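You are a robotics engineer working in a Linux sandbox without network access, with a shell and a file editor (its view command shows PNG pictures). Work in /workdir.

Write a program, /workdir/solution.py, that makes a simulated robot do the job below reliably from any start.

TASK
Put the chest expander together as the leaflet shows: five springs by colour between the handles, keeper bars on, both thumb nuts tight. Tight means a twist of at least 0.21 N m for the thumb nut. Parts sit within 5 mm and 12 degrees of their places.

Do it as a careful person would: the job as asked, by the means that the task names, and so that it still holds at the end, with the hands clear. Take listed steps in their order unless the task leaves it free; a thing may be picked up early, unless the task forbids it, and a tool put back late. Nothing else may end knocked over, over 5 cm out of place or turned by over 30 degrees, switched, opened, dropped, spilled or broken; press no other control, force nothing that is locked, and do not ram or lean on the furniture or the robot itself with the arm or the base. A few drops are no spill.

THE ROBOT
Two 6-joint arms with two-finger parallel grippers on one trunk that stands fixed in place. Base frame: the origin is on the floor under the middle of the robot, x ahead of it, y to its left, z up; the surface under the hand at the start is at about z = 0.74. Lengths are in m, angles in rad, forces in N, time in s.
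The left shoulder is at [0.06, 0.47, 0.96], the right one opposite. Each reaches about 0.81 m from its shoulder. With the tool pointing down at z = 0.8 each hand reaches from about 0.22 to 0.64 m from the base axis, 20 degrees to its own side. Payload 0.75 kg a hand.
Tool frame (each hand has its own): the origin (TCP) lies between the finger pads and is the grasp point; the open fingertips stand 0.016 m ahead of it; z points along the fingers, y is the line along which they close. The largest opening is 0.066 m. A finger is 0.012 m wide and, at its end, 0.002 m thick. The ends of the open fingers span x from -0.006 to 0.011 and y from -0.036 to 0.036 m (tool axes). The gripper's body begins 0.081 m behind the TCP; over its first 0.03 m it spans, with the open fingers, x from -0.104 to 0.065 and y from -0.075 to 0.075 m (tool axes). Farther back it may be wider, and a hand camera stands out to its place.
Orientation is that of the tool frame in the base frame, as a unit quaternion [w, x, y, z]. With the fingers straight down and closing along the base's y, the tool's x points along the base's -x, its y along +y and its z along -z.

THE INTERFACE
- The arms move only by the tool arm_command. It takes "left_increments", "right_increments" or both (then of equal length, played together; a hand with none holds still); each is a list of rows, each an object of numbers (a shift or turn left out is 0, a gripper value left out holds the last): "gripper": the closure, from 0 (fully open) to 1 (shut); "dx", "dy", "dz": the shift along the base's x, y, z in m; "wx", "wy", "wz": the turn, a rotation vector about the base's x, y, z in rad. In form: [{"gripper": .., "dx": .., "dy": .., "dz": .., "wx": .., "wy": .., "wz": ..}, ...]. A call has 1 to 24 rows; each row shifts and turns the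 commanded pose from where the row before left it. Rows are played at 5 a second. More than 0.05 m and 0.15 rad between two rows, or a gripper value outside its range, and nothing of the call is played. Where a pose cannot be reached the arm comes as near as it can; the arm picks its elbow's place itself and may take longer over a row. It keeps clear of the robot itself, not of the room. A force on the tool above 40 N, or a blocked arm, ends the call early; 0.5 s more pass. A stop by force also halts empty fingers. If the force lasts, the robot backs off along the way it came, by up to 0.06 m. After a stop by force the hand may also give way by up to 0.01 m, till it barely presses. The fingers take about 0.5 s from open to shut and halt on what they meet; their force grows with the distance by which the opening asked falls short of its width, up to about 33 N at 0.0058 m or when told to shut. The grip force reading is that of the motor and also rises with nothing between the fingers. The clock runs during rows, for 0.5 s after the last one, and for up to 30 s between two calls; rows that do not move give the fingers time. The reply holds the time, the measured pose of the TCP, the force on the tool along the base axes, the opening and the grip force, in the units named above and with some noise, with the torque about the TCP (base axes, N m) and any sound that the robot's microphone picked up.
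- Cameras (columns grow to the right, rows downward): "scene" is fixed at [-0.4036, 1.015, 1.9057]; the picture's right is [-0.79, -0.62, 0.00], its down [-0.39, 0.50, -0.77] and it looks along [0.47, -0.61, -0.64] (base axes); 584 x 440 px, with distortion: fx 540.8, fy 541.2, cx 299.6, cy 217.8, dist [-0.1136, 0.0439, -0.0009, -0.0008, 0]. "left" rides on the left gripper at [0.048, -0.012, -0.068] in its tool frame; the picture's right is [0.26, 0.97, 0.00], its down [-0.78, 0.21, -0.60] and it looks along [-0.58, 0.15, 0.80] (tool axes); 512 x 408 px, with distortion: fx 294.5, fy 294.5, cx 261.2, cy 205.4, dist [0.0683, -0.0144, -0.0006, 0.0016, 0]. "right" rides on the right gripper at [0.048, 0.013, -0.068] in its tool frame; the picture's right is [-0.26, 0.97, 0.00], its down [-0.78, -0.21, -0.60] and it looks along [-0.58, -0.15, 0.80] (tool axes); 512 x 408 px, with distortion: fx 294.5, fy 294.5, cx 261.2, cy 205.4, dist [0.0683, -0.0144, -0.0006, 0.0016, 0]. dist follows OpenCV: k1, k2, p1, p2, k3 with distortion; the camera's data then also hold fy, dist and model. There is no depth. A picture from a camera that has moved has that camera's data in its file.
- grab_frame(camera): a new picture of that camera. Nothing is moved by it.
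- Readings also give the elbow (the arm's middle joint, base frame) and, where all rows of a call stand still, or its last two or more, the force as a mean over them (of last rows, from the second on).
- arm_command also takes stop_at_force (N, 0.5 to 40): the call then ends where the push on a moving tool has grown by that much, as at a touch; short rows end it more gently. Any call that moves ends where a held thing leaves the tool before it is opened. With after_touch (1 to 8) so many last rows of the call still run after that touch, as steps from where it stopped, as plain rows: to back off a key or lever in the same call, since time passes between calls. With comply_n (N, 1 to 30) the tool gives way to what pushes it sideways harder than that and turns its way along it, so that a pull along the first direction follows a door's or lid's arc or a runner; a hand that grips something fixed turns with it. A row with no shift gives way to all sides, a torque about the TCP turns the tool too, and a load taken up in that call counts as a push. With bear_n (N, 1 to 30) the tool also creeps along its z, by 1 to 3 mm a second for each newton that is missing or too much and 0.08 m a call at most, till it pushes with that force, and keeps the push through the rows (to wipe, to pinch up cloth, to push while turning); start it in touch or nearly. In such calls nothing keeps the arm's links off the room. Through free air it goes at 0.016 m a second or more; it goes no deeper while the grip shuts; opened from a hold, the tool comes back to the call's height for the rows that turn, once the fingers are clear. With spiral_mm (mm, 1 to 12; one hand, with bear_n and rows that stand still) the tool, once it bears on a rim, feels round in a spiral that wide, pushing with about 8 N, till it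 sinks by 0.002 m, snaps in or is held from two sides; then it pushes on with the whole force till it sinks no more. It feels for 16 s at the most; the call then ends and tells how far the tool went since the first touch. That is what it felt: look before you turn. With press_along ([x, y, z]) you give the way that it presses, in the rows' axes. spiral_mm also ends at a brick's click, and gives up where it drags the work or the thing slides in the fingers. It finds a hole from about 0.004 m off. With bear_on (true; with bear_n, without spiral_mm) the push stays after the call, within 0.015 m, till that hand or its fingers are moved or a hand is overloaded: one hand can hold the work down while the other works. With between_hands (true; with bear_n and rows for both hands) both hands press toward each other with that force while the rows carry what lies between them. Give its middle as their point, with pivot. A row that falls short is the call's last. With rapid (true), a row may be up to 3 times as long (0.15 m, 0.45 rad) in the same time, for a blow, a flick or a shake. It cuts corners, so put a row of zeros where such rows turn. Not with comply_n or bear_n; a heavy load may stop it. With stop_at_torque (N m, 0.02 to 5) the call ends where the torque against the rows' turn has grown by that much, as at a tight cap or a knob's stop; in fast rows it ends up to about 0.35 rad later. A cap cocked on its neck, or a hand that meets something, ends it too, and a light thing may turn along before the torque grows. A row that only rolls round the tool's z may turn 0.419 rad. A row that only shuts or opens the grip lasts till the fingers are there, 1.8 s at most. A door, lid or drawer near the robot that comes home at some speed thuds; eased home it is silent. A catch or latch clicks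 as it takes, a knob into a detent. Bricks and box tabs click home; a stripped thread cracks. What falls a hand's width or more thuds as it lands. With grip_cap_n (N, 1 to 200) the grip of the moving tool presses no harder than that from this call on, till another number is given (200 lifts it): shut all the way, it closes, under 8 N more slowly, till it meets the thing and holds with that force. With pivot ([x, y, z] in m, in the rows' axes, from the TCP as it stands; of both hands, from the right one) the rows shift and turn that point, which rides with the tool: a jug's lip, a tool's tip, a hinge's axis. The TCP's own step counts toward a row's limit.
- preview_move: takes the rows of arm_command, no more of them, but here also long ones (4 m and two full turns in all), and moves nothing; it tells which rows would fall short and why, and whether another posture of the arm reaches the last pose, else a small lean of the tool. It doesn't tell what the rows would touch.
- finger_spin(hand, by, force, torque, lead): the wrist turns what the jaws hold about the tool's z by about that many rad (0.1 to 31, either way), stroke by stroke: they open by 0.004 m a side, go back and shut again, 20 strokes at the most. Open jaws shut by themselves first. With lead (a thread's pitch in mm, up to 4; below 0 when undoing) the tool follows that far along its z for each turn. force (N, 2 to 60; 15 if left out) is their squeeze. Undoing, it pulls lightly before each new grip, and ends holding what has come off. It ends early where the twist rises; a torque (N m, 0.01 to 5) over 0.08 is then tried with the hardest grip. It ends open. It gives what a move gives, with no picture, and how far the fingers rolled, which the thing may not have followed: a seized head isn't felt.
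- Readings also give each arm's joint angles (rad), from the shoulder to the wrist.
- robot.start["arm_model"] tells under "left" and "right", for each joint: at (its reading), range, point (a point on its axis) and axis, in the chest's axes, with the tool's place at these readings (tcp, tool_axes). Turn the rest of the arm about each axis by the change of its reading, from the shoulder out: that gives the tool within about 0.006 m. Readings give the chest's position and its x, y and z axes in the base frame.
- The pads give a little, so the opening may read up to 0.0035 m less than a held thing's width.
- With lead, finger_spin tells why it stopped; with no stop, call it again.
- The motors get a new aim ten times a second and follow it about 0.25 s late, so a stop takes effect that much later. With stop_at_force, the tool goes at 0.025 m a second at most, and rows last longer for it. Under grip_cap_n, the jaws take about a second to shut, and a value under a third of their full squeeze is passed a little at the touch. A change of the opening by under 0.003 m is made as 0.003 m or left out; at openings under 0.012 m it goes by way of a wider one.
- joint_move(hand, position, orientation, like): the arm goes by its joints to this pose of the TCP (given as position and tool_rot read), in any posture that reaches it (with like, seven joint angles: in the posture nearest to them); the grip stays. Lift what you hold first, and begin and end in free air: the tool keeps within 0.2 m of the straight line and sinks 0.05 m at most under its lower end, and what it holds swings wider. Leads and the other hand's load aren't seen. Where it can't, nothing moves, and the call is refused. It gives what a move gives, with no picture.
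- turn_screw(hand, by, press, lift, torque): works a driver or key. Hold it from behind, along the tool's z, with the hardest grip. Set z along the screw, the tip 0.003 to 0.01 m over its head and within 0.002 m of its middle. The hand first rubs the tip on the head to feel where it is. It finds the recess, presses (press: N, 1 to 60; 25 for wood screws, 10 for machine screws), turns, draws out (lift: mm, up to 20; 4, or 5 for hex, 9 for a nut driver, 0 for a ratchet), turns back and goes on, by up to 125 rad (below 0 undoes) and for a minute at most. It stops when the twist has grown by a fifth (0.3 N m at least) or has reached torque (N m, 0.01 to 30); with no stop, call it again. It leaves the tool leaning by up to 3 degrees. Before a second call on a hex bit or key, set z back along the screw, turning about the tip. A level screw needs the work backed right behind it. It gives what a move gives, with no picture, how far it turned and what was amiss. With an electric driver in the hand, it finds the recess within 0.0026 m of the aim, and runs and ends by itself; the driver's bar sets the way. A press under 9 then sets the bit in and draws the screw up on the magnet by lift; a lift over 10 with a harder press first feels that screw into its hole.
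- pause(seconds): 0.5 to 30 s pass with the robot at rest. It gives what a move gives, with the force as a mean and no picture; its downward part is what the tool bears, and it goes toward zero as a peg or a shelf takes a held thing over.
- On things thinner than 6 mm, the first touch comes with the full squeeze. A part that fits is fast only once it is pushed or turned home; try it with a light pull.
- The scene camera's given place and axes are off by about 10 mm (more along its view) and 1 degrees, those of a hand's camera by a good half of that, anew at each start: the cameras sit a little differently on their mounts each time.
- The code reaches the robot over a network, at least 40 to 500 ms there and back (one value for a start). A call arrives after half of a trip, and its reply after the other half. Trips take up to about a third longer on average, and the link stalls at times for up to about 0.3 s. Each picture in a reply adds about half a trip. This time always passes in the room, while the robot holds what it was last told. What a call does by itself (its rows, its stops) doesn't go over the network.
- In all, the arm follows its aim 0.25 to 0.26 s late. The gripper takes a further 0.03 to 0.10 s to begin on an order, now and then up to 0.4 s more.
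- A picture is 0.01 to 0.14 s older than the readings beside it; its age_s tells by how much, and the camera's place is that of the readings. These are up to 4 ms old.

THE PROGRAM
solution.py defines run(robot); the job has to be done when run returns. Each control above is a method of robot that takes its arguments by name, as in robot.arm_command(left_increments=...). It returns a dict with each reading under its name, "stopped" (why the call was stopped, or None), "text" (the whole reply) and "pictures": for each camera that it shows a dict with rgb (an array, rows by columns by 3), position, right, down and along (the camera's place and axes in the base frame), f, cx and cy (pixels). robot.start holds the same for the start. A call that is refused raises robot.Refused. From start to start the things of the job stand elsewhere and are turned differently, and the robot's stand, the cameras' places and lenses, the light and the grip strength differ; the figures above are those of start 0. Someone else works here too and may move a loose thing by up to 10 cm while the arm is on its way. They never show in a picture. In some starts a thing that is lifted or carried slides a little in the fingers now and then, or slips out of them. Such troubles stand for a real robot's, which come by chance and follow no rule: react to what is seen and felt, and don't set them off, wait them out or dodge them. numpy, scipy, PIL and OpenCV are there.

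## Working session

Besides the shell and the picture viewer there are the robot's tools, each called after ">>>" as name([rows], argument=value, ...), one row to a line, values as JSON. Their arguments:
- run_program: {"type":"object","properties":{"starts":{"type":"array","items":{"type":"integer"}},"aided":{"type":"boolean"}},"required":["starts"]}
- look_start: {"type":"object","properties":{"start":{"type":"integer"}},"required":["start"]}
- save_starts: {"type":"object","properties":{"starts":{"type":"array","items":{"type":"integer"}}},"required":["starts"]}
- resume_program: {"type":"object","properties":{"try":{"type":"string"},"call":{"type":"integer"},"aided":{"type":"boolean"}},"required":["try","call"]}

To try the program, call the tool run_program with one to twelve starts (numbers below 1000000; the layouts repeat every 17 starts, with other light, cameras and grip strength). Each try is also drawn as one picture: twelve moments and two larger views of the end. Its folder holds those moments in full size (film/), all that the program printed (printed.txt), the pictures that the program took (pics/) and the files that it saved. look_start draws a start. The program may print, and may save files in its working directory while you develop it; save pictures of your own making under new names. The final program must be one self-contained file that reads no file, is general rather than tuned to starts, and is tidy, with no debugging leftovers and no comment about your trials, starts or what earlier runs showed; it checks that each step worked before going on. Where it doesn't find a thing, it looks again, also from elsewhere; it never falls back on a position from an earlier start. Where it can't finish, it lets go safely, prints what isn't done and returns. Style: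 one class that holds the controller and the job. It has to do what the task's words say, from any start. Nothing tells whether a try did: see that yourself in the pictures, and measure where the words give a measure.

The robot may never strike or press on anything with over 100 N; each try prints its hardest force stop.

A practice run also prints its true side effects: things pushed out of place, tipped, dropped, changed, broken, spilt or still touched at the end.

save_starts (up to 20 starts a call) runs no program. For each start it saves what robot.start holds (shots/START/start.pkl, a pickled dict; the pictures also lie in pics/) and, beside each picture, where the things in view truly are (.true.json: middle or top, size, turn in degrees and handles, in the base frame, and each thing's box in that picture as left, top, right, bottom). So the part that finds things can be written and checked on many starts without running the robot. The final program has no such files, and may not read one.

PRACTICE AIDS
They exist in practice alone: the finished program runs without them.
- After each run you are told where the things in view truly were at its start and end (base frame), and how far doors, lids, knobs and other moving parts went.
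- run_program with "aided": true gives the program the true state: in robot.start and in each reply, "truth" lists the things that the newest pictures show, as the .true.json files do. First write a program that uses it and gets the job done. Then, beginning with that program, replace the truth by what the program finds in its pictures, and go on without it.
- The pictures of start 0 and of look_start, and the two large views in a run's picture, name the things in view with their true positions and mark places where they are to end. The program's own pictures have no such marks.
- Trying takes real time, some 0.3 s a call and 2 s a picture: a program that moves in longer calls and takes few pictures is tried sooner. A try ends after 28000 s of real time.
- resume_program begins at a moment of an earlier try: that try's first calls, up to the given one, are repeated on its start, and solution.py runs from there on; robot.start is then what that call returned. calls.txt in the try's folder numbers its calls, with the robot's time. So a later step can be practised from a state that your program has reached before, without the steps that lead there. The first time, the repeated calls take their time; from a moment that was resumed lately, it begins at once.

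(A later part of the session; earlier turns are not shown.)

>>> run_program(starts=[360,361,362,363,364,365,366,367,368,369,370,371])

```text
start 360: the program ran to its end; ended at 1554 s after 1110 calls; force stops 0; side effects: none; picture: runs/051_start360/film.png
truly, at the start (base frame, m): expander handle middle [0.464, 0.078, 0.756], turned -83.0 degrees; expander handle middle [0.365, 0.246, 0.764], turned 89.0 degrees; yellow expander spring middle [0.461, -0.386, 0.759], turned -4.0 degrees; blue expander spring middle [0.464, -0.344, 0.759], turned -4.0 degrees; red expander spring middle [0.469, -0.531, 0.755], turned 171.0 degrees; blue expander spring middle [0.455, -0.47, 0.759], turned -4.0 degrees; yellow expander spring middle [0.458, -0.428, 0.759], turned -4.0 degrees; keeper bar middle [0.485, 0.279, 0.752], turned -1.0 degrees; keeper bar middle [0.54, 0.279, 0.752], turned -1.0 degrees; thumb nut middle [0.326, 0.353, 0.755], turned -91.0 degrees; thumb nut middle [0.401, 0.352, 0.755], turned -91.0 degrees; expander spring board middle [0.458, -0.428, 0.749], turned -94.0 degrees; expander parts board middle [0.425, 0.28, 0.744], turned -91.0 degrees; expander leaflet middle [0.719, -0.052, 0.873], turned -86.0 degrees
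truly, at the end (base frame, m): expander handle middle [0.325, 0.087, 0.756], turned -91.0 degrees; expander handle middle [0.323, -0.239, 0.756], turned 89.0 degrees; yellow expander spring middle [0.38, -0.078, 0.751], turned 90.0 degrees; blue expander spring middle [0.352, -0.078, 0.751], turned 90.0 degrees; red expander spring middle [0.324, -0.078, 0.751], turned -90.0 degrees; blue expander spring middle [0.296, -0.077, 0.751], turned 90.0 degrees; yellow expander spring middle [0.268, -0.077, 0.751], turned 90.0 degrees; keeper bar middle [0.324, -0.197, 0.757], turned 89.0 degrees; keeper bar middle [0.324, 0.043, 0.757], turned 89.0 degrees; thumb nut middle [0.324, -0.196, 0.769], turned -171.0 degrees; thumb nut middle [0.324, 0.044, 0.769], turned -150.0 degrees; expander spring board middle [0.458, -0.428, 0.749], turned -94.0 degrees; expander parts board middle [0.425, 0.28, 0.744], turned -91.0 degrees
Next: the first handle
Next: the second handle
Next: the second handle
Next: fetching the right keeper bar
Next: fetching the right keeper bar
Next: fetching the right thumb nut
Next: fetching the right thumb nut
Next: spring 3 (red spring)
Next: spring 2 (blue spring)
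Next: spring 4 (blue spring)
Next: spring 1 (yellow spring)
Next: spring 5 (yellow spring)
Next: the left keeper bar
Next: the right keeper bar
Next: putting on the left thumb nut
Next: running down the left thumb nut
Next: tightening the left thumb nut
The left thumb nut has taken a twist of 0.38 N m.
Next: putting on the right thumb nut
Next: running down the right thumb nut
Next: tightening the right thumb nut
The right thumb nut has taken a twist of 0.40 N m.
The chest expander is put together.

start 361: the program ran to its end; ended at 1654 s after 1250 calls; force stops 0; side effects: none; picture: runs/051_start361/film.png
truly, at the start (base frame, m): expander handle middle [0.496, 0.242, 0.756], turned -86.0 degrees; expander handle middle [0.424, 0.403, 0.764], turned 90.0 degrees; yellow expander spring middle [0.48, -0.214, 0.759], turned -9.0 degrees; blue expander spring middle [0.487, -0.172, 0.759], turned -9.0 degrees; red expander spring middle [0.462, -0.338, 0.759], turned -9.0 degrees; blue expander spring middle [0.468, -0.297, 0.759], turned -9.0 degrees; yellow expander spring middle [0.474, -0.255, 0.759], turned -9.0 degrees; keeper bar middle [0.544, 0.437, 0.752], turned 0.0 degrees; keeper bar middle [0.599, 0.437, 0.752], turned 0.0 degrees; thumb nut middle [0.384, 0.51, 0.755], turned -90.0 degrees; thumb nut middle [0.44, 0.512, 0.755], turned 123.0 degrees; expander parts board middle [0.484, 0.437, 0.744], turned -90.0 degrees; expander spring board middle [0.474, -0.255, 0.749], turned -99.0 degrees; expander leaflet middle [0.775, 0.06, 0.873], turned -90.0 degrees
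truly, at the end (base frame, m): expander handle middle [0.37, 0.261, 0.757], turned -93.0 degrees; expander handle middle [0.355, -0.065, 0.756], turned 88.0 degrees; yellow expander spring middle [0.418, 0.094, 0.751], turned 88.0 degrees; blue expander spring middle [0.39, 0.095, 0.751], turned 88.0 degrees; red expander spring middle [0.362, 0.097, 0.751], turned 88.0 degrees; blue expander spring middle [0.334, 0.098, 0.751], turned 87.0 degrees; yellow expander spring middle [0.307, 0.099, 0.751], turned 87.0 degrees; keeper bar middle [0.357, -0.022, 0.757], turned 88.0 degrees; keeper bar middle [0.368, 0.217, 0.757], turned 87.0 degrees; thumb nut middle [0.357, -0.022, 0.769], turned -179.0 degrees; thumb nut middle [0.368, 0.218, 0.769], turned 61.0 degrees; expander parts board middle [0.484, 0.437, 0.744], turned -90.0 degrees; expander spring board middle [0.474, -0.255, 0.749], turned -99.0 degrees
Next: the first handle
Next: the second handle
Next: the second handle
Next: the second handle
Next: fetching the right keeper bar
Next: fetching the right keeper bar
Next: fetching the right thumb nut
Next: fetching the right thumb nut
Next: spring 3 (red spring)
Next: spring 2 (blue spring)
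Next: spring 4 (blue spring)
Next: spring 1 (yellow spring)
Next: spring 5 (yellow spring)
Next: the left keeper bar
Next: the right keeper bar
Next: putting on the left thumb nut
Next: running down the left thumb nut
Next: tightening the left thumb nut
The left thumb nut has taken a twist of 0.36 N m.
Next: putting on the right thumb nut
Next: running down the right thumb nut
Next: tightening the right thumb nut
The right thumb nut has taken a twist of 0.39 N m.
The chest expander is put together.

start 362: the program ran to its end; ended at 1665 s after 1178 calls; force stops 0; side effects: none; picture: runs/051_start362/film.png
truly, at the start (base frame, m): expander handle middle [0.422, 0.124, 0.756], turned -109.0 degrees; expander handle middle [0.37, 0.303, 0.764], turned 86.0 degrees; yellow expander spring middle [0.431, -0.322, 0.759], turned -6.0 degrees; blue expander spring middle [0.427, -0.27, 0.759], turned -11.0 degrees; red expander spring middle [0.418, -0.448, 0.759], turned -6.0 degrees; blue expander spring middle [0.423, -0.406, 0.759], turned -6.0 degrees; yellow expander spring middle [0.427, -0.364, 0.759], turned -6.0 degrees; keeper bar middle [0.493, 0.328, 0.752], turned -4.0 degrees; keeper bar middle [0.548, 0.324, 0.752], turned -4.0 degrees; thumb nut middle [0.339, 0.412, 0.755], turned -94.0 degrees; thumb nut middle [0.414, 0.407, 0.755], turned -94.0 degrees; expander parts board middle [0.433, 0.333, 0.744], turned -94.0 degrees; expander spring board middle [0.427, -0.364, 0.749], turned -96.0 degrees; expander leaflet middle [0.703, 0.003, 0.873], turned -89.0 degrees
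truly, at the end (base frame, m): expander handle middle [0.312, 0.147, 0.757], turned -91.0 degrees; expander handle middle [0.307, -0.179, 0.756], turned 89.0 degrees; yellow expander spring middle [0.365, -0.019, 0.751], turned 89.0 degrees; blue expander spring middle [0.337, -0.018, 0.751], turned 89.0 degrees; red expander spring middle [0.309, -0.018, 0.751], turned 89.0 degrees; blue expander spring middle [0.281, -0.017, 0.751], turned 89.0 degrees; yellow expander spring middle [0.253, -0.017, 0.751], turned 89.0 degrees; keeper bar middle [0.307, -0.136, 0.757], turned -91.0 degrees; keeper bar middle [0.311, 0.104, 0.757], turned 88.0 degrees; thumb nut middle [0.308, -0.136, 0.769], turned 76.0 degrees; thumb nut middle [0.311, 0.104, 0.769], turned 174.0 degrees; expander spring board middle [0.427, -0.364, 0.749], turned -96.0 degrees; expander parts board middle [0.433, 0.333, 0.744], turned -94.0 degrees
Next: the first handle
Next: the second handle
Trouble: it has been moved
Next: the second handle
Next: the second handle
Next: fetching the right keeper bar
Next: fetching the right keeper bar
Next: fetching the right thumb nut
Next: fetching the right thumb nut
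Next: spring 3 (red spring)
Next: spring 2 (blue spring)
Next: spring 4 (blue spring)
Next: spring 1 (yellow spring)
Next: spring 5 (yellow spring)
Next: the left keeper bar
Next: the right keeper bar
Next: putting on the left thumb nut
Next: running down the left thumb nut
Next: tightening the left thumb nut
The left thumb nut has taken a twist of 0.36 N m.
Next: putting on the right thumb nut
Next: running down the right thumb nut
Next: tightening the right thumb nut
The right thumb nut has taken a twist of 0.39 N m.
The chest expander is put together.

start 363: the program ran to its end; ended at 1886 s after 1207 calls; force stops 0; side effects: none; picture: runs/051_start363/film.png
truly, at the start (base frame, m): expander handle middle [0.568, 0.187, 0.756], turned -92.0 degrees; expander handle middle [0.529, 0.347, 0.764], turned 90.0 degrees; yellow expander spring middle [0.56, -0.267, 0.759], turned 7.0 degrees; blue expander spring middle [0.555, -0.226, 0.759], turned 7.0 degrees; red expander spring middle [0.574, -0.393, 0.759], turned 7.0 degrees; blue expander spring middle [0.57, -0.351, 0.759], turned 7.0 degrees; yellow expander spring middle [0.565, -0.309, 0.759], turned 7.0 degrees; keeper bar middle [0.649, 0.382, 0.752], turned 0.0 degrees; keeper bar middle [0.704, 0.382, 0.752], turned 0.0 degrees; thumb nut middle [0.489, 0.454, 0.755], turned -90.0 degrees; thumb nut middle [0.574, 0.457, 0.755], turned -94.0 degrees; expander parts board middle [0.589, 0.382, 0.744], turned -90.0 degrees; expander spring board middle [0.565, -0.309, 0.749], turned -83.0 degrees
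truly, at the end (base frame, m): expander handle middle [0.46, 0.19, 0.757], turned -90.0 degrees; expander handle middle [0.457, -0.137, 0.756], turned 89.0 degrees; yellow expander spring middle [0.515, 0.024, 0.751], turned 90.0 degrees; blue expander spring middle [0.488, 0.025, 0.751], turned 90.0 degrees; red expander spring middle [0.459, 0.025, 0.751], turned 90.0 degrees; blue expander spring middle [0.431, 0.025, 0.751], turned 90.0 degrees; yellow expander spring middle [0.403, 0.025, 0.751], turned 90.0 degrees; keeper bar middle [0.458, -0.095, 0.757], turned -91.0 degrees; keeper bar middle [0.46, 0.146, 0.757], turned 89.0 degrees; thumb nut middle [0.458, -0.094, 0.769], turned 174.0 degrees; thumb nut middle [0.46, 0.147, 0.769], turned -155.0 degrees; expander parts board middle [0.589, 0.382, 0.744], turned -90.0 degrees; expander spring board middle [0.565, -0.309, 0.749], turned -83.0 degrees
Next: the first handle
Next: the second handle
Next: the second handle
Next: fetching the right keeper bar
Next: fetching the right keeper bar
Next: fetching the right thumb nut
Next: fetching the right thumb nut
Next: fetching the left keeper bar
Next: spring 3 (red spring)
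Next: spring 2 (blue spring)
Next: spring 4 (blue spring)
Next: spring 1 (yellow spring)
Next: spring 5 (yellow spring)
Next: the left keeper bar
Next: the right keeper bar
Next: putting on the left thumb nut
Next: running down the left thumb nut
Next: tightening the left thumb nut
The left thumb nut has taken a twist of 0.36 N m.
Next: putting on the right thumb nut
Next: running down the right thumb nut
Next: tightening the right thumb nut
The right thumb nut has taken a twist of 0.38 N m.
The chest expander is put together.

start 364: the program ran to its end; ended at 1522 s after 1163 calls; force stops 0; side effects: none; picture: runs/051_start364/film.png
truly, at the start (base frame, m): expander handle middle [0.459, 0.231, 0.756], turned -78.0 degrees; expander handle middle [0.369, 0.4, 0.764], turned 86.0 degrees; yellow expander spring middle [0.451, -0.236, 0.759], turned 5.0 degrees; blue expander spring middle [0.448, -0.194, 0.759], turned 5.0 degrees; red expander spring middle [0.461, -0.362, 0.759], turned 5.0 degrees; blue expander spring middle [0.458, -0.32, 0.759], turned 5.0 degrees; yellow expander spring middle [0.455, -0.278, 0.759], turned 5.0 degrees; keeper bar middle [0.491, 0.426, 0.752], turned -4.0 degrees; keeper bar middle [0.546, 0.422, 0.752], turned -4.0 degrees; thumb nut middle [0.32, 0.508, 0.755], turned 6.0 degrees; thumb nut middle [0.411, 0.504, 0.755], turned -94.0 degrees; expander parts board middle [0.431, 0.43, 0.744], turned -94.0 degrees; expander spring board middle [0.455, -0.278, 0.749], turned -85.0 degrees; expander leaflet middle [0.727, 0.131, 0.873], turned -95.0 degrees; white t-shirt middle [0.772, 0.57, 0.781], its own corners (two of the hem, then the upper outer ends) [[0.776, 0.65, 0.745], [0.795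, 0.57, 0.745], [0.671, 0.553, 0.745], [0.843, 0.628, 0.747]], the middle of its top edge [0.712, 0.485, 0.746], 16% lying open; washing basket middle [0.76, 0.577, 0.785], turned 180.0 degrees
truly, at the end (base frame, m): expander handle middle [0.312, 0.234, 0.756], turned -90.0 degrees; expander handle middle [0.31, -0.092, 0.756], turned 90.0 degrees; yellow expander spring middle [0.367, 0.069, 0.751], turned 90.0 degrees; blue expander spring middle [0.34, 0.069, 0.751], turned 90.0 degrees; red expander spring middle [0.311, 0.069, 0.751], turned 90.0 degrees; blue expander spring middle [0.283, 0.069, 0.751], turned 90.0 degrees; yellow expander spring middle [0.255, 0.069, 0.751], turned 90.0 degrees; keeper bar middle [0.311, -0.05, 0.757], turned 90.0 degrees; keeper bar middle [0.312, 0.19, 0.757], turned 89.0 degrees; thumb nut middle [0.311, -0.049, 0.769], turned -74.0 degrees; thumb nut middle [0.312, 0.191, 0.769], turned 179.0 degrees; expander parts board middle [0.431, 0.43, 0.744], turned -94.0 degrees; expander spring board middle [0.455, -0.278, 0.749], turned -85.0 degrees
Next: the first handle
Next: the second handle
Next: the second handle
Next: fetching the right keeper bar
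Next: fetching the right keeper bar
Next: fetching the right thumb nut
Next: fetching the right thumb nut
Next: spring 3 (red spring)
Next: spring 2 (blue spring)
Next: spring 4 (blue spring)
Next: spring 1 (yellow spring)
Next: spring 5 (yellow spring)
Next: the left keeper bar
Next: the right keeper bar
Next: putting on the left thumb nut
Next: running down the left thumb nut
Next: tightening the left thumb nut
The left thumb nut has taken a twist of 0.37 N m.
Next: putting on the right thumb nut
Next: running down the right thumb nut
Next: tightening the right thumb nut
The right thumb nut has taken a twist of 0.34 N m.
The chest expander is put together.

start 365: the program ran to its end; ended at 1995 s after 1285 calls; force stops 0; side effects: none; picture: runs/051_start365/film.png
truly, at the start (base frame, m): expander handle middle [0.532, 0.216, 0.756], turned -57.0 degrees; expander handle middle [0.447, 0.396, 0.764], turned 113.0 degrees; yellow expander spring middle [0.554, -0.237, 0.759], turned 9.0 degrees; blue expander spring middle [0.547, -0.195, 0.759], turned 9.0 degrees; red expander spring middle [0.573, -0.361, 0.759], turned 9.0 degrees; blue expander spring middle [0.567, -0.32, 0.759], turned 9.0 degrees; yellow expander spring middle [0.56, -0.278, 0.759], turned 9.0 degrees; keeper bar middle [0.59, 0.43, 0.752], turned 0.0 degrees; keeper bar middle [0.645, 0.43, 0.752], turned 0.0 degrees; thumb nut middle [0.43, 0.519, 0.755], turned 127.0 degrees; thumb nut middle [0.505, 0.502, 0.755], turned -90.0 degrees; expander spring board middle [0.56, -0.278, 0.749], turned -81.0 degrees
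truly, at the end (base frame, m): expander handle middle [0.413, 0.222, 0.756], turned -92.0 degrees; expander handle middle [0.402, -0.104, 0.756], turned 88.0 degrees; yellow expander spring middle [0.352, 0.06, 0.751], turned 88.0 degrees; blue expander spring middle [0.436, 0.057, 0.751], turned 88.0 degrees; red expander spring middle [0.408, 0.058, 0.751], turned 88.0 degrees; blue expander spring middle [0.38, 0.059, 0.751], turned 88.0 degrees; yellow expander spring middle [0.464, 0.056, 0.751], turned 88.0 degrees; keeper bar middle [0.404, -0.061, 0.757], turned -92.0 degrees; keeper bar middle [0.411, 0.179, 0.757], turned 88.0 degrees; thumb nut middle [0.403, -0.061, 0.769], turned 10.0 degrees; thumb nut middle [0.411, 0.179, 0.769], turned -144.0 degrees; expander parts board middle [0.53, 0.43, 0.744], turned -90.0 degrees; expander spring board middle [0.56, -0.278, 0.749], turned -81.0 degrees; massage ball middle [0.105, -0.735, 0.776], turned 90.0 degrees
Next: the first handle
Next: the second handle
Next: the second handle
Next: fetching the right keeper bar
Next: fetching the right keeper bar
Next: fetching the right thumb nut
Next: fetching the right thumb nut
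Next: spring 3 (red spring)
Next: spring 2 (blue spring)
Next: spring 4 (blue spring)
Next: spring 1 (yellow spring)
Next: spring 5 (yellow spring)
Next: the left keeper bar
Next: the right keeper bar
Next: putting on the left thumb nut
Next: running down the left thumb nut
Next: tightening the left thumb nut
The left thumb nut has taken a twist of 0.38 N m.
Next: putting on the right thumb nut
Next: running down the right thumb nut
Next: tightening the right thumb nut
The right thumb nut has taken a twist of 0.40 N m.
The chest expander is put together.

start 366: the program ran to its end; ended at 1867 s after 1198 calls; force stops 0; side effects: none; picture: runs/051_start366/film.png
truly, at the start (base frame, m): expander handle middle [0.489, 0.065, 0.756], turned -89.0 degrees; expander handle middle [0.412, 0.246, 0.764], turned 89.0 degrees; yellow expander spring middle [0.469, -0.375, 0.759], turned -5.0 degrees; blue expander spring middle [0.473, -0.333, 0.759], turned -5.0 degrees; red expander spring middle [0.457, -0.5, 0.759], turned -5.0 degrees; blue expander spring middle [0.461, -0.459, 0.759], turned -5.0 degrees; yellow expander spring middle [0.465, -0.417, 0.759], turned -5.0 degrees; keeper bar middle [0.532, 0.28, 0.752], turned -1.0 degrees; keeper bar middle [0.587, 0.279, 0.752], turned -1.0 degrees; thumb nut middle [0.373, 0.353, 0.755], turned -91.0 degrees; thumb nut middle [0.448, 0.352, 0.755], turned -91.0 degrees; expander spring board middle [0.465, -0.417, 0.749], turned -95.0 degrees; expander parts board middle [0.472, 0.28, 0.744], turned -91.0 degrees
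truly, at the end (base frame, m): expander handle middle [0.36, 0.097, 0.756], turned -89.0 degrees; expander handle middle [0.369, -0.228, 0.756], turned 92.0 degrees; yellow expander spring middle [0.421, -0.065, 0.751], turned 91.0 degrees; blue expander spring middle [0.393, -0.066, 0.751], turned 92.0 degrees; red expander spring middle [0.364, -0.067, 0.751], turned 92.0 degrees; blue expander spring middle [0.336, -0.068, 0.751], turned 91.0 degrees; yellow expander spring middle [0.308, -0.069, 0.751], turned 92.0 degrees; keeper bar middle [0.368, -0.186, 0.757], turned 91.0 degrees; keeper bar middle [0.36, 0.054, 0.757], turned 91.0 degrees; thumb nut middle [0.368, -0.185, 0.769], turned 162.0 degrees; thumb nut middle [0.361, 0.054, 0.769], turned -145.0 degrees; expander spring board middle [0.465, -0.417, 0.749], turned -95.0 degrees; expander parts board middle [0.472, 0.28, 0.744], turned -91.0 degrees
Next: the first handle
Next: the second handle
Next: the second handle
Next: fetching the right keeper bar
Next: fetching the right keeper bar
Trouble: stopped in row 4 (right hand): the held thing left the tool; the commanded pose is now the measured one
Next: fetching the right keeper bar
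Trouble: stopped in row 4 (right hand): the held thing left the tool; the commanded pose is now the measured one
Next: the first handle
Next: fetching the right keeper bar
Next: fetching the right thumb nut
Next: fetching the right thumb nut
Next: spring 3 (red spring)
Next: spring 2 (blue spring)
Next: spring 4 (blue spring)
Next: spring 1 (yellow spring)
Next: spring 5 (yellow spring)
Next: the left keeper bar
Next: the right keeper bar
Next: putting on the left thumb nut
Next: running down the left thumb nut
Next: tightening the left thumb nut
The left thumb nut has taken a twist of 0.36 N m.
Next: putting on the right thumb nut
Next: running down the right thumb nut
Next: tightening the right thumb nut
The right thumb nut has taken a twist of 0.36 N m.
The chest expander is put together.

start 367: the program ran to its end; ended at 2313 s after 1345 calls; force stops 0; side effects: none; picture: runs/051_start367/film.png
truly, at the start (base frame, m): expander handle middle [0.49, 0.227, 0.756], turned -83.0 degrees; expander handle middle [0.465, 0.4, 0.764], turned 95.0 degrees; yellow expander spring middle [0.541, -0.232, 0.759], turned -17.0 degrees; blue expander spring middle [0.554, -0.192, 0.759], turned -17.0 degrees; red expander spring middle [0.505, -0.353, 0.759], turned -17.0 degrees; blue expander spring middle [0.517, -0.313, 0.759], turned -17.0 degrees; yellow expander spring middle [0.529, -0.273, 0.759], turned -17.0 degrees; keeper bar middle [0.581, 0.446, 0.752], turned 5.0 degrees; keeper bar middle [0.636, 0.451, 0.752], turned 5.0 degrees; thumb nut middle [0.415, 0.502, 0.755], turned -85.0 degrees; thumb nut middle [0.484, 0.519, 0.755], turned 35.0 degrees; expander spring board middle [0.529, -0.273, 0.749], turned -107.0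 degrees
truly, at the end (base frame, m): expander handle middle [0.417, 0.255, 0.756], turned -89.0 degrees; expander handle middle [0.424, -0.071, 0.756], turned 91.0 degrees; yellow expander spring middle [0.477, 0.092, 0.751], turned 91.0 degrees; blue expander spring middle [0.449, 0.091, 0.751], turned 91.0 degrees; red expander spring middle [0.421, 0.091, 0.751], turned 92.0 degrees; blue expander spring middle [0.393, 0.09, 0.751], turned 92.0 degrees; yellow expander spring middle [0.365, 0.09, 0.751], turned 91.0 degrees; keeper bar middle [0.423, -0.028, 0.757], turned -89.0 degrees; keeper bar middle [0.418, 0.212, 0.757], turned 91.0 degrees; thumb nut middle [0.424, -0.028, 0.769], turned -170.0 degrees; thumb nut middle [0.418, 0.212, 0.769], turned -16.0 degrees; expander parts board middle [0.522, 0.44, 0.744], turned -85.0 degrees; expander spring board middle [0.529, -0.274, 0.749], turned -107.0 degrees; massage ball middle [0.105, -0.735, 0.776], turned 90.0 degrees
Next: the first handle
Next: the second handle
Next: the second handle
Next: fetching the right keeper bar
Next: fetching the right keeper bar
Next: fetching the right keeper bar
Next: fetching the right thumb nut
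Next: fetching the right thumb nut
Next: spring 3 (red spring)
Next: spring 2 (blue spring)
Next: spring 4 (blue spring)
Next: spring 1 (yellow spring)
Next: spring 5 (yellow spring)
Next: the left keeper bar
Next: the right keeper bar
Next: putting on the left thumb nut
Next: running down the left thumb nut
Next: tightening the left thumb nut
The left thumb nut has taken a twist of 0.41 N m.
Next: putting on the right thumb nut
Next: running down the right thumb nut
Next: tightening the right thumb nut
Trouble: it does not get tight
Next: running down the right thumb nut
Next: tightening the right thumb nut
The right thumb nut has taken a twist of 0.31 N m.
The chest expander is put together.

start 368: the program ran to its end; ended at 1775 s after 1331 calls; force stops 0; side effects: none; picture: runs/051_start368/film.png
truly, at the start (base frame, m): expander handle middle [0.572, 0.19, 0.756], turned -96.0 degrees; expander handle middle [0.545, 0.359, 0.764], turned 4.0 degrees; yellow expander spring middle [0.64, -0.273, 0.759], turned 1.0 degrees; blue expander spring middle [0.639, -0.231, 0.759], turned 1.0 degrees; red expander spring middle [0.643, -0.399, 0.759], turned 1.0 degrees; blue expander spring middle [0.642, -0.357, 0.759], turned 1.0 degrees; yellow expander spring middle [0.641, -0.315, 0.759], turned 1.0 degrees; keeper bar middle [0.647, 0.399, 0.752], turned 3.0 degrees; keeper bar middle [0.702, 0.402, 0.752], turned 3.0 degrees; thumb nut middle [0.483, 0.462, 0.755], turned -87.0 degrees
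truly, at the end (base frame, m): expander handle middle [0.48, 0.193, 0.756], turned -94.0 degrees; expander handle middle [0.456, -0.132, 0.756], turned 85.0 degrees; yellow expander spring middle [0.524, 0.024, 0.751], turned 86.0 degrees; blue expander spring middle [0.496, 0.027, 0.751], turned 86.0 degrees; red expander spring middle [0.469, 0.029, 0.751], turned 86.0 degrees; blue expander spring middle [0.441, 0.031, 0.751], turned 86.0 degrees; yellow expander spring middle [0.413, 0.033, 0.751], turned 86.0 degrees; keeper bar middle [0.46, -0.09, 0.757], turned -95.0 degrees; keeper bar middle [0.477, 0.15, 0.757], turned 85.0 degrees; thumb nut middle [0.46, -0.09, 0.769], turned -154.0 degrees; thumb nut middle [0.477, 0.15, 0.769], turned -139.0 degrees; expander parts board middle [0.587, 0.396, 0.744], turned -87.0 degrees; expander spring board middle [0.641, -0.315, 0.749], turned -89.0 degrees
Next: the first handle
Next: the second handle
Next: the second handle
Next: fetching the right keeper bar
Next: fetching the right keeper bar
Next: fetching the right thumb nut
Next: fetching the right thumb nut
Next: fetching the left keeper bar
Next: spring 3 (red spring)
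Next: spring 2 (blue spring)
Next: spring 4 (blue spring)
Next: spring 1 (yellow spring)
Next: spring 5 (yellow spring)
Next: the left keeper bar
Next: the right keeper bar
Next: putting on the left thumb nut
Next: running down the left thumb nut
Next: tightening the left thumb nut
Trouble: the expander is out of square
Next: tightening the left thumb nut
The left thumb nut has taken a twist of 0.38 N m.
Next: putting on the right thumb nut
Next: running down the right thumb nut
Next: tightening the right thumb nut
Trouble: the expander is out of square
Next: tightening the right thumb nut
The right thumb nut has taken a twist of 0.38 N m.
The chest expander is put together.

start 369: the program ran to its end; ended at 1761 s after 1204 calls; force stops 0; side effects: none; picture: runs/051_start369/film.png
truly, at the start (base frame, m): expander handle middle [0.415, 0.074, 0.756], turned -81.0 degrees; expander handle middle [0.376, 0.238, 0.764], turned -1.0 degrees; yellow expander spring middle [0.437, -0.373, 0.759], turned -15.0 degrees; blue expander spring middle [0.448, -0.333, 0.759], turned -15.0 degrees; red expander spring middle [0.394, -0.506, 0.759], turned 165.0 degrees; blue expander spring middle [0.415, -0.454, 0.759], turned -15.0 degrees; yellow expander spring middle [0.426, -0.414, 0.759], turned -15.0 degrees; keeper bar middle [0.499, 0.276, 0.752], turned 1.0 degrees; keeper bar middle [0.554, 0.276, 0.752], turned 1.0 degrees; thumb nut middle [0.338, 0.346, 0.755], turned -89.0 degrees; thumb nut middle [0.413, 0.347, 0.755], turned -89.0 degrees; expander parts board middle [0.439, 0.275, 0.744], turned -89.0 degrees; expander spring board middle [0.426, -0.414, 0.749], turned -105.0 degrees
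truly, at the end (base frame, m): expander handle middle [0.415, 0.104, 0.757], turned -89.0 degrees; expander handle middle [0.42, -0.222, 0.756], turned 91.0 degrees; yellow expander spring middle [0.473, -0.06, 0.751], turned 91.0 degrees; blue expander spring middle [0.389, -0.061, 0.751], turned 91.0 degrees; red expander spring middle [0.417, -0.061, 0.751], turned -89.0 degrees; blue expander spring middle [0.445, -0.06, 0.751], turned 91.0 degrees; yellow expander spring middle [0.361, -0.062, 0.751], turned 91.0 degrees; keeper bar middle [0.419, -0.18, 0.757], turned -89.0 degrees; keeper bar middle [0.415, 0.061, 0.757], turned 90.0 degrees; thumb nut middle [0.419, -0.179, 0.769], turned 64.0 degrees; thumb nut middle [0.416, 0.061, 0.769], turned -167.0 degrees; expander spring board middle [0.426, -0.414, 0.749], turned -105.0 degrees; expander parts board middle [0.439, 0.275, 0.744], turned -90.0 degrees
Next: the first handle
Next: the second handle
Next: the second handle
Trouble: stopped in row 4 (right hand): the held thing left the tool; the commanded pose is now the measured one
Next: the second handle
Next: fetching the right keeper bar
Next: fetching the right keeper bar
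Trouble: stopped in row 4 (right hand): the held thing left the tool; the commanded pose is now the measured one
Next: fetching the right keeper bar
Next: fetching the right thumb nut
Next: fetching the right thumb nut
Next: spring 3 (red spring)
Next: spring 2 (blue spring)
Next: spring 4 (blue spring)
Next: spring 1 (yellow spring)
Next: spring 5 (yellow spring)
Next: the left keeper bar
Next: the right keeper bar
Next: putting on the left thumb nut
Next: running down the left thumb nut
Next: tightening the left thumb nut
The left thumb nut has taken a twist of 0.38 N m.
Next: putting on the right thumb nut
Next: running down the right thumb nut
Next: tightening the right thumb nut
The right thumb nut has taken a twist of 0.39 N m.
The chest expander is put together.

start 370: the program ran to its end; ended at 2443 s after 1657 calls; force stops 0; side effects: none; picture: runs/051_start370/film.png
truly, at the start (base frame, m): expander handle middle [0.555, 0.175, 0.756], turned -97.0 degrees; expander handle middle [0.52, 0.345, 0.764], turned 90.0 degrees; yellow expander spring middle [0.598, -0.282, 0.759], turned 1.0 degrees; blue expander spring middle [0.597, -0.24, 0.759], turned 1.0 degrees; red expander spring middle [0.6, -0.408, 0.759], turned 1.0 degrees; blue expander spring middle [0.599, -0.366, 0.759], turned 1.0 degrees; yellow expander spring middle [0.599, -0.324, 0.759], turned 1.0 degrees; keeper bar middle [0.64, 0.38, 0.752], turned 0.0 degrees; keeper bar middle [0.695, 0.38, 0.752], turned 0.0 degrees; thumb nut middle [0.48, 0.452, 0.755], turned -90.0 degrees; thumb nut middle [0.546, 0.462, 0.755], turned 145.0 degrees; expander parts board middle [0.58, 0.38, 0.744], turned -90.0 degrees; expander spring board middle [0.599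, -0.324, 0.749], turned -89.0 degrees
truly, at the end (base frame, m): expander handle middle [0.487, 0.171, 0.756], turned -91.0 degrees; expander handle middle [0.478, -0.154, 0.756], turned 89.0 degrees; yellow expander spring middle [0.538, 0.007, 0.751], turned 88.0 degrees; blue expander spring middle [0.51, 0.007, 0.751], turned 88.0 degrees; red expander spring middle [0.482, 0.007, 0.751], turned 88.0 degrees; blue expander spring middle [0.454, 0.007, 0.751], turned 88.0 degrees; yellow expander spring middle [0.426, 0.007, 0.751], turned 88.0 degrees; keeper bar middle [0.479, -0.112, 0.757], turned -91.0 degrees; keeper bar middle [0.485, 0.127, 0.757], turned 88.0 degrees; thumb nut middle [0.478, -0.111, 0.769], turned 161.0 degrees; thumb nut middle [0.486, 0.128, 0.769], turned 95.0 degrees; expander parts board middle [0.58, 0.38, 0.744], turned -90.0 degrees; expander spring board middle [0.599, -0.324, 0.749], turned -89.0 degrees
Next: the first handle
Next: the second handle
Next: the second handle
Trouble: it has been moved
Next: the second handle
Next: fetching the right keeper bar
Next: fetching the right keeper bar
Trouble: the fingers do not get to it
Next: the second handle
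Next: fetching the right keeper bar
Next: fetching the right thumb nut
Next: fetching the right thumb nut
Next: fetching the left keeper bar
Next: spring 3 (red spring)
Next: spring 2 (blue spring)
Next: spring 4 (blue spring)
Next: spring 1 (yellow spring)
Next: spring 5 (yellow spring)
Next: the left keeper bar
Next: the right keeper bar
Next: putting on the left thumb nut
Next: running down the left thumb nut
Next: tightening the left thumb nut
The left thumb nut has taken a twist of 0.51 N m.
Next: putting on the right thumb nut
Next: running down the right thumb nut
Trouble: the fingers do not get to it
Next: running down the right thumb nut
Next: tightening the right thumb nut
Trouble: the expander is out of square
Next: tightening the right thumb nut
Trouble: the expander is out of square
Next: tightening the right thumb nut
Trouble: the expander is out of square
Next: tightening the right thumb nut
Trouble: the expander is out of square
Next: tightening the right thumb nut
The right thumb nut has taken a twist of 0.38 N m.
The chest expander is put together.

start 371: the program ran to its end; ended at 1801 s after 1170 calls; force stops 0; side effects: none; picture: runs/051_start371/film.png
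truly, at the start (base frame, m): expander handle middle [0.492, 0.22, 0.756], turned -148.0 degrees; expander handle middle [0.42, 0.395, 0.764], turned 90.0 degrees; yellow expander spring middle [0.488, -0.23, 0.759], turned -13.0 degrees; blue expander spring middle [0.497, -0.189, 0.759], turned -13.0 degrees; red expander spring middle [0.458, -0.353, 0.759], turned -13.0 degrees; blue expander spring middle [0.468, -0.312, 0.759], turned -13.0 degrees; yellow expander spring middle [0.478, -0.271, 0.759], turned -13.0 degrees; keeper bar middle [0.54, 0.43, 0.752], turned 0.0 degrees; keeper bar middle [0.604, 0.44, 0.752], turned -158.0 degrees; thumb nut middle [0.38, 0.502, 0.755], turned -90.0 degrees; thumb nut middle [0.455, 0.502, 0.755], turned -90.0 degrees; expander parts board middle [0.48, 0.43, 0.744], turned -90.0 degrees; expander spring board middle [0.478, -0.271, 0.749], turned -103.0 degrees; expander leaflet middle [0.767, 0.103, 0.873], turned -89.0 degrees
truly, at the end (base frame, m): expander handle middle [0.367, 0.256, 0.757], turned -91.0 degrees; expander handle middle [0.36, -0.07, 0.756], turned 89.0 degrees; yellow expander spring middle [0.308, 0.092, 0.751], turned 89.0 degrees; blue expander spring middle [0.392, 0.091, 0.751], turned 89.0 degrees; red expander spring middle [0.364, 0.091, 0.751], turned 89.0 degrees; blue expander spring middle [0.336, 0.092, 0.751], turned 89.0 degrees; yellow expander spring middle [0.42, 0.09, 0.751], turned 89.0 degrees; keeper bar middle [0.362, -0.028, 0.757], turned 88.0 degrees; keeper bar middle [0.367, 0.212, 0.757], turned -91.0 degrees; thumb nut middle [0.361, -0.027, 0.769], turned -177.0 degrees; thumb nut middle [0.367, 0.213, 0.769], turned -141.0 degrees; expander parts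 board middle [0.48, 0.43, 0.744], turned -90.0 degrees; expander spring board middle [0.478, -0.271, 0.749], turned -104.0 degrees
Next: the first handle
Next: the second handle
Next: the second handle
Next: fetching the right keeper bar
Next: fetching the right keeper bar
Next: fetching the right thumb nut
Next: fetching the right thumb nut
Next: spring 3 (red spring)
Next: spring 2 (blue spring)
Next: spring 4 (blue spring)
Next: spring 1 (yellow spring)
Next: spring 5 (yellow spring)
Next: the left keeper bar
Next: the right keeper bar
Next: putting on the left thumb nut
Next: running down the left thumb nut
Next: tightening the left thumb nut
The left thumb nut has taken a twist of 0.37 N m.
Next: putting on the right thumb nut
Next: running down the right thumb nut
Next: tightening the right thumb nut
The right thumb nut has taken a twist of 0.37 N m.
The chest expander is put together.
```

View /workdir/runs/051_start367/film.png

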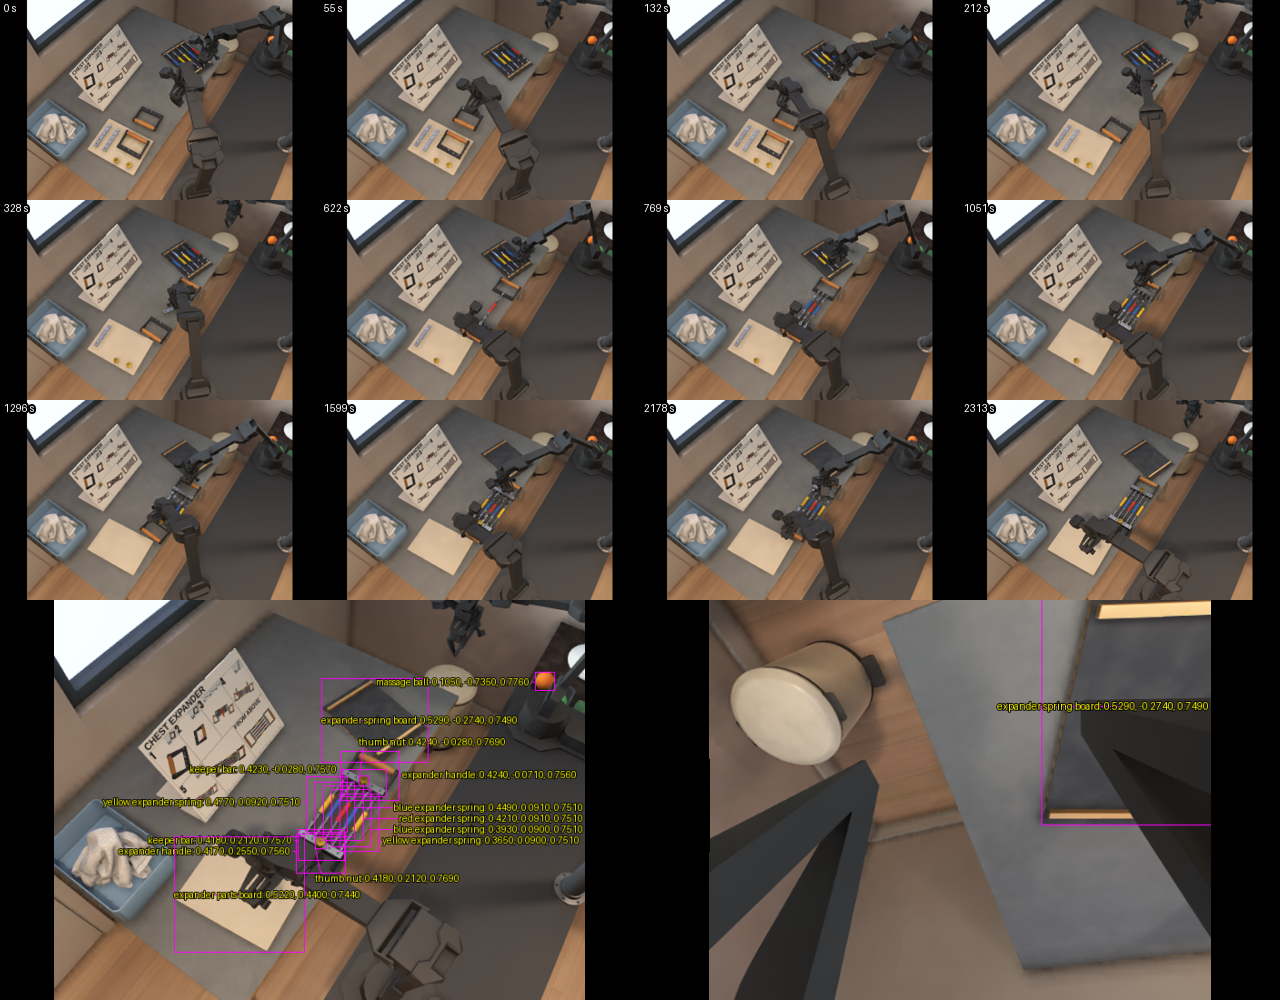

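View /workdir/runs/051_start370/film.png

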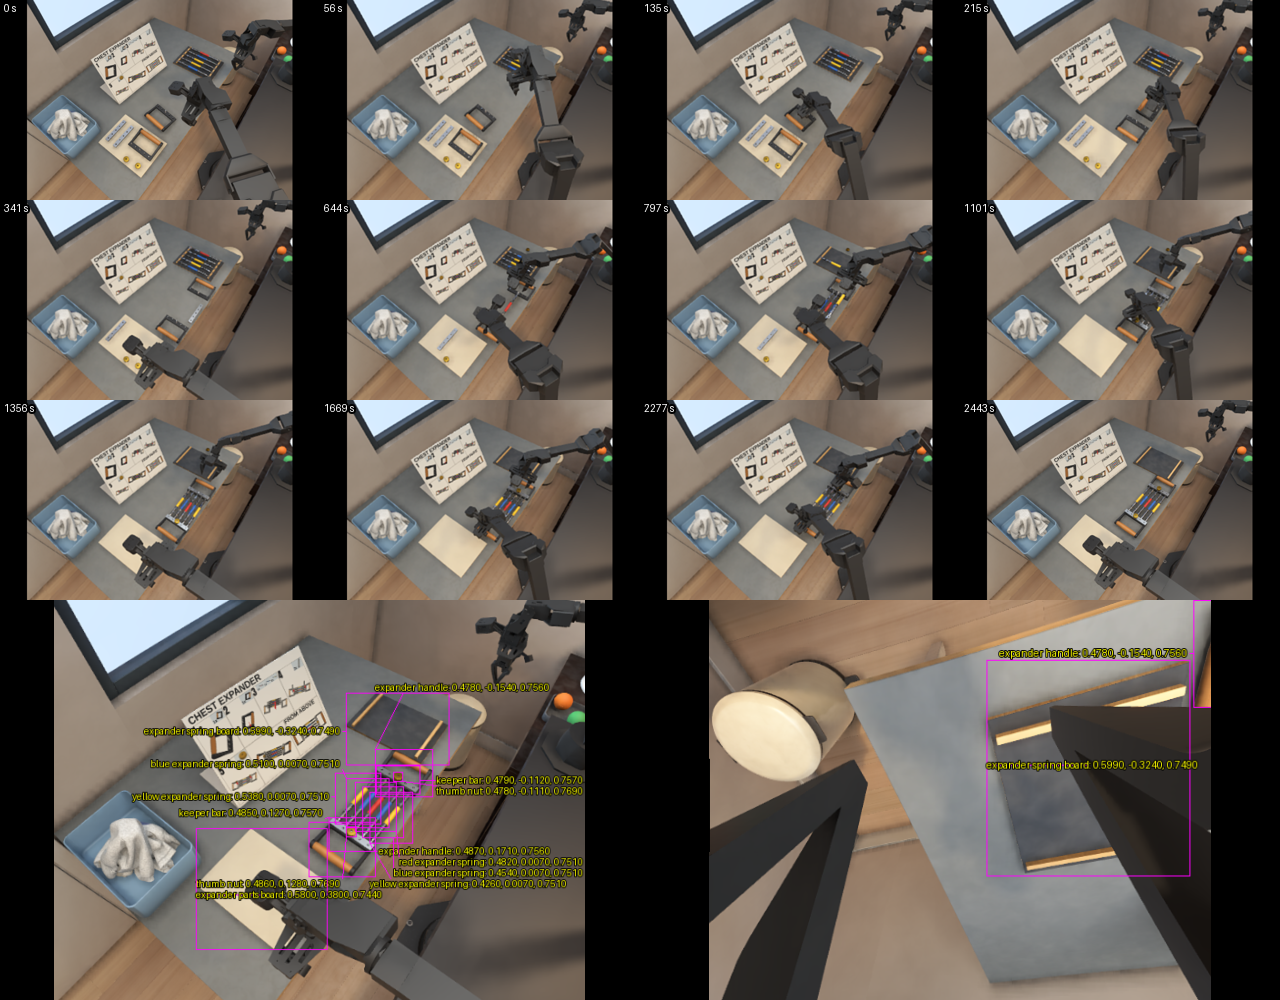

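```bash
cd /workdir; md5sum solution.py tmp/final_051.py runs/051_start360/solution.py; grep -il -E "crack|thud|sound" runs/051_start*/calls.txt runs/051_start*/printed.txt; grep -h "twist" runs/051_start*/printed.txt | grep -o "0\.[0-9]*" | sort | tr '\n' ' '; echo; grep -c Trouble runs/051_start*/printed.txt; grep -n -E "open\(|pickle|truth|imwrite|report\(|\.note\(" solution.py
```

```text
f1e6f3857147eec5d2bb82be43807343  solution.py
f1e6f3857147eec5d2bb82be43807343  tmp/final_051.py
f1e6f3857147eec5d2bb82be43807343  runs/051_start360/solution.py
0.31 0.34 0.36 0.36 0.36 0.36 0.36 0.37 0.37 0.37 0.38 0.38 0.38 0.38 0.38 0.38 0.38 0.39 0.39 0.39 0.40 0.40 0.41 0.51 
runs/051_start360/printed.txt:0
runs/051_start361/printed.txt:0
runs/051_start362/printed.txt:1
runs/051_start363/printed.txt:0
runs/051_start364/printed.txt:0
runs/051_start365/printed.txt:0
runs/051_start366/printed.txt:2
runs/051_start367/printed.txt:1
runs/051_start368/printed.txt:2
runs/051_start369/printed.txt:2
runs/051_start370/printed.txt:7
runs/051_start371/printed.txt:0
```

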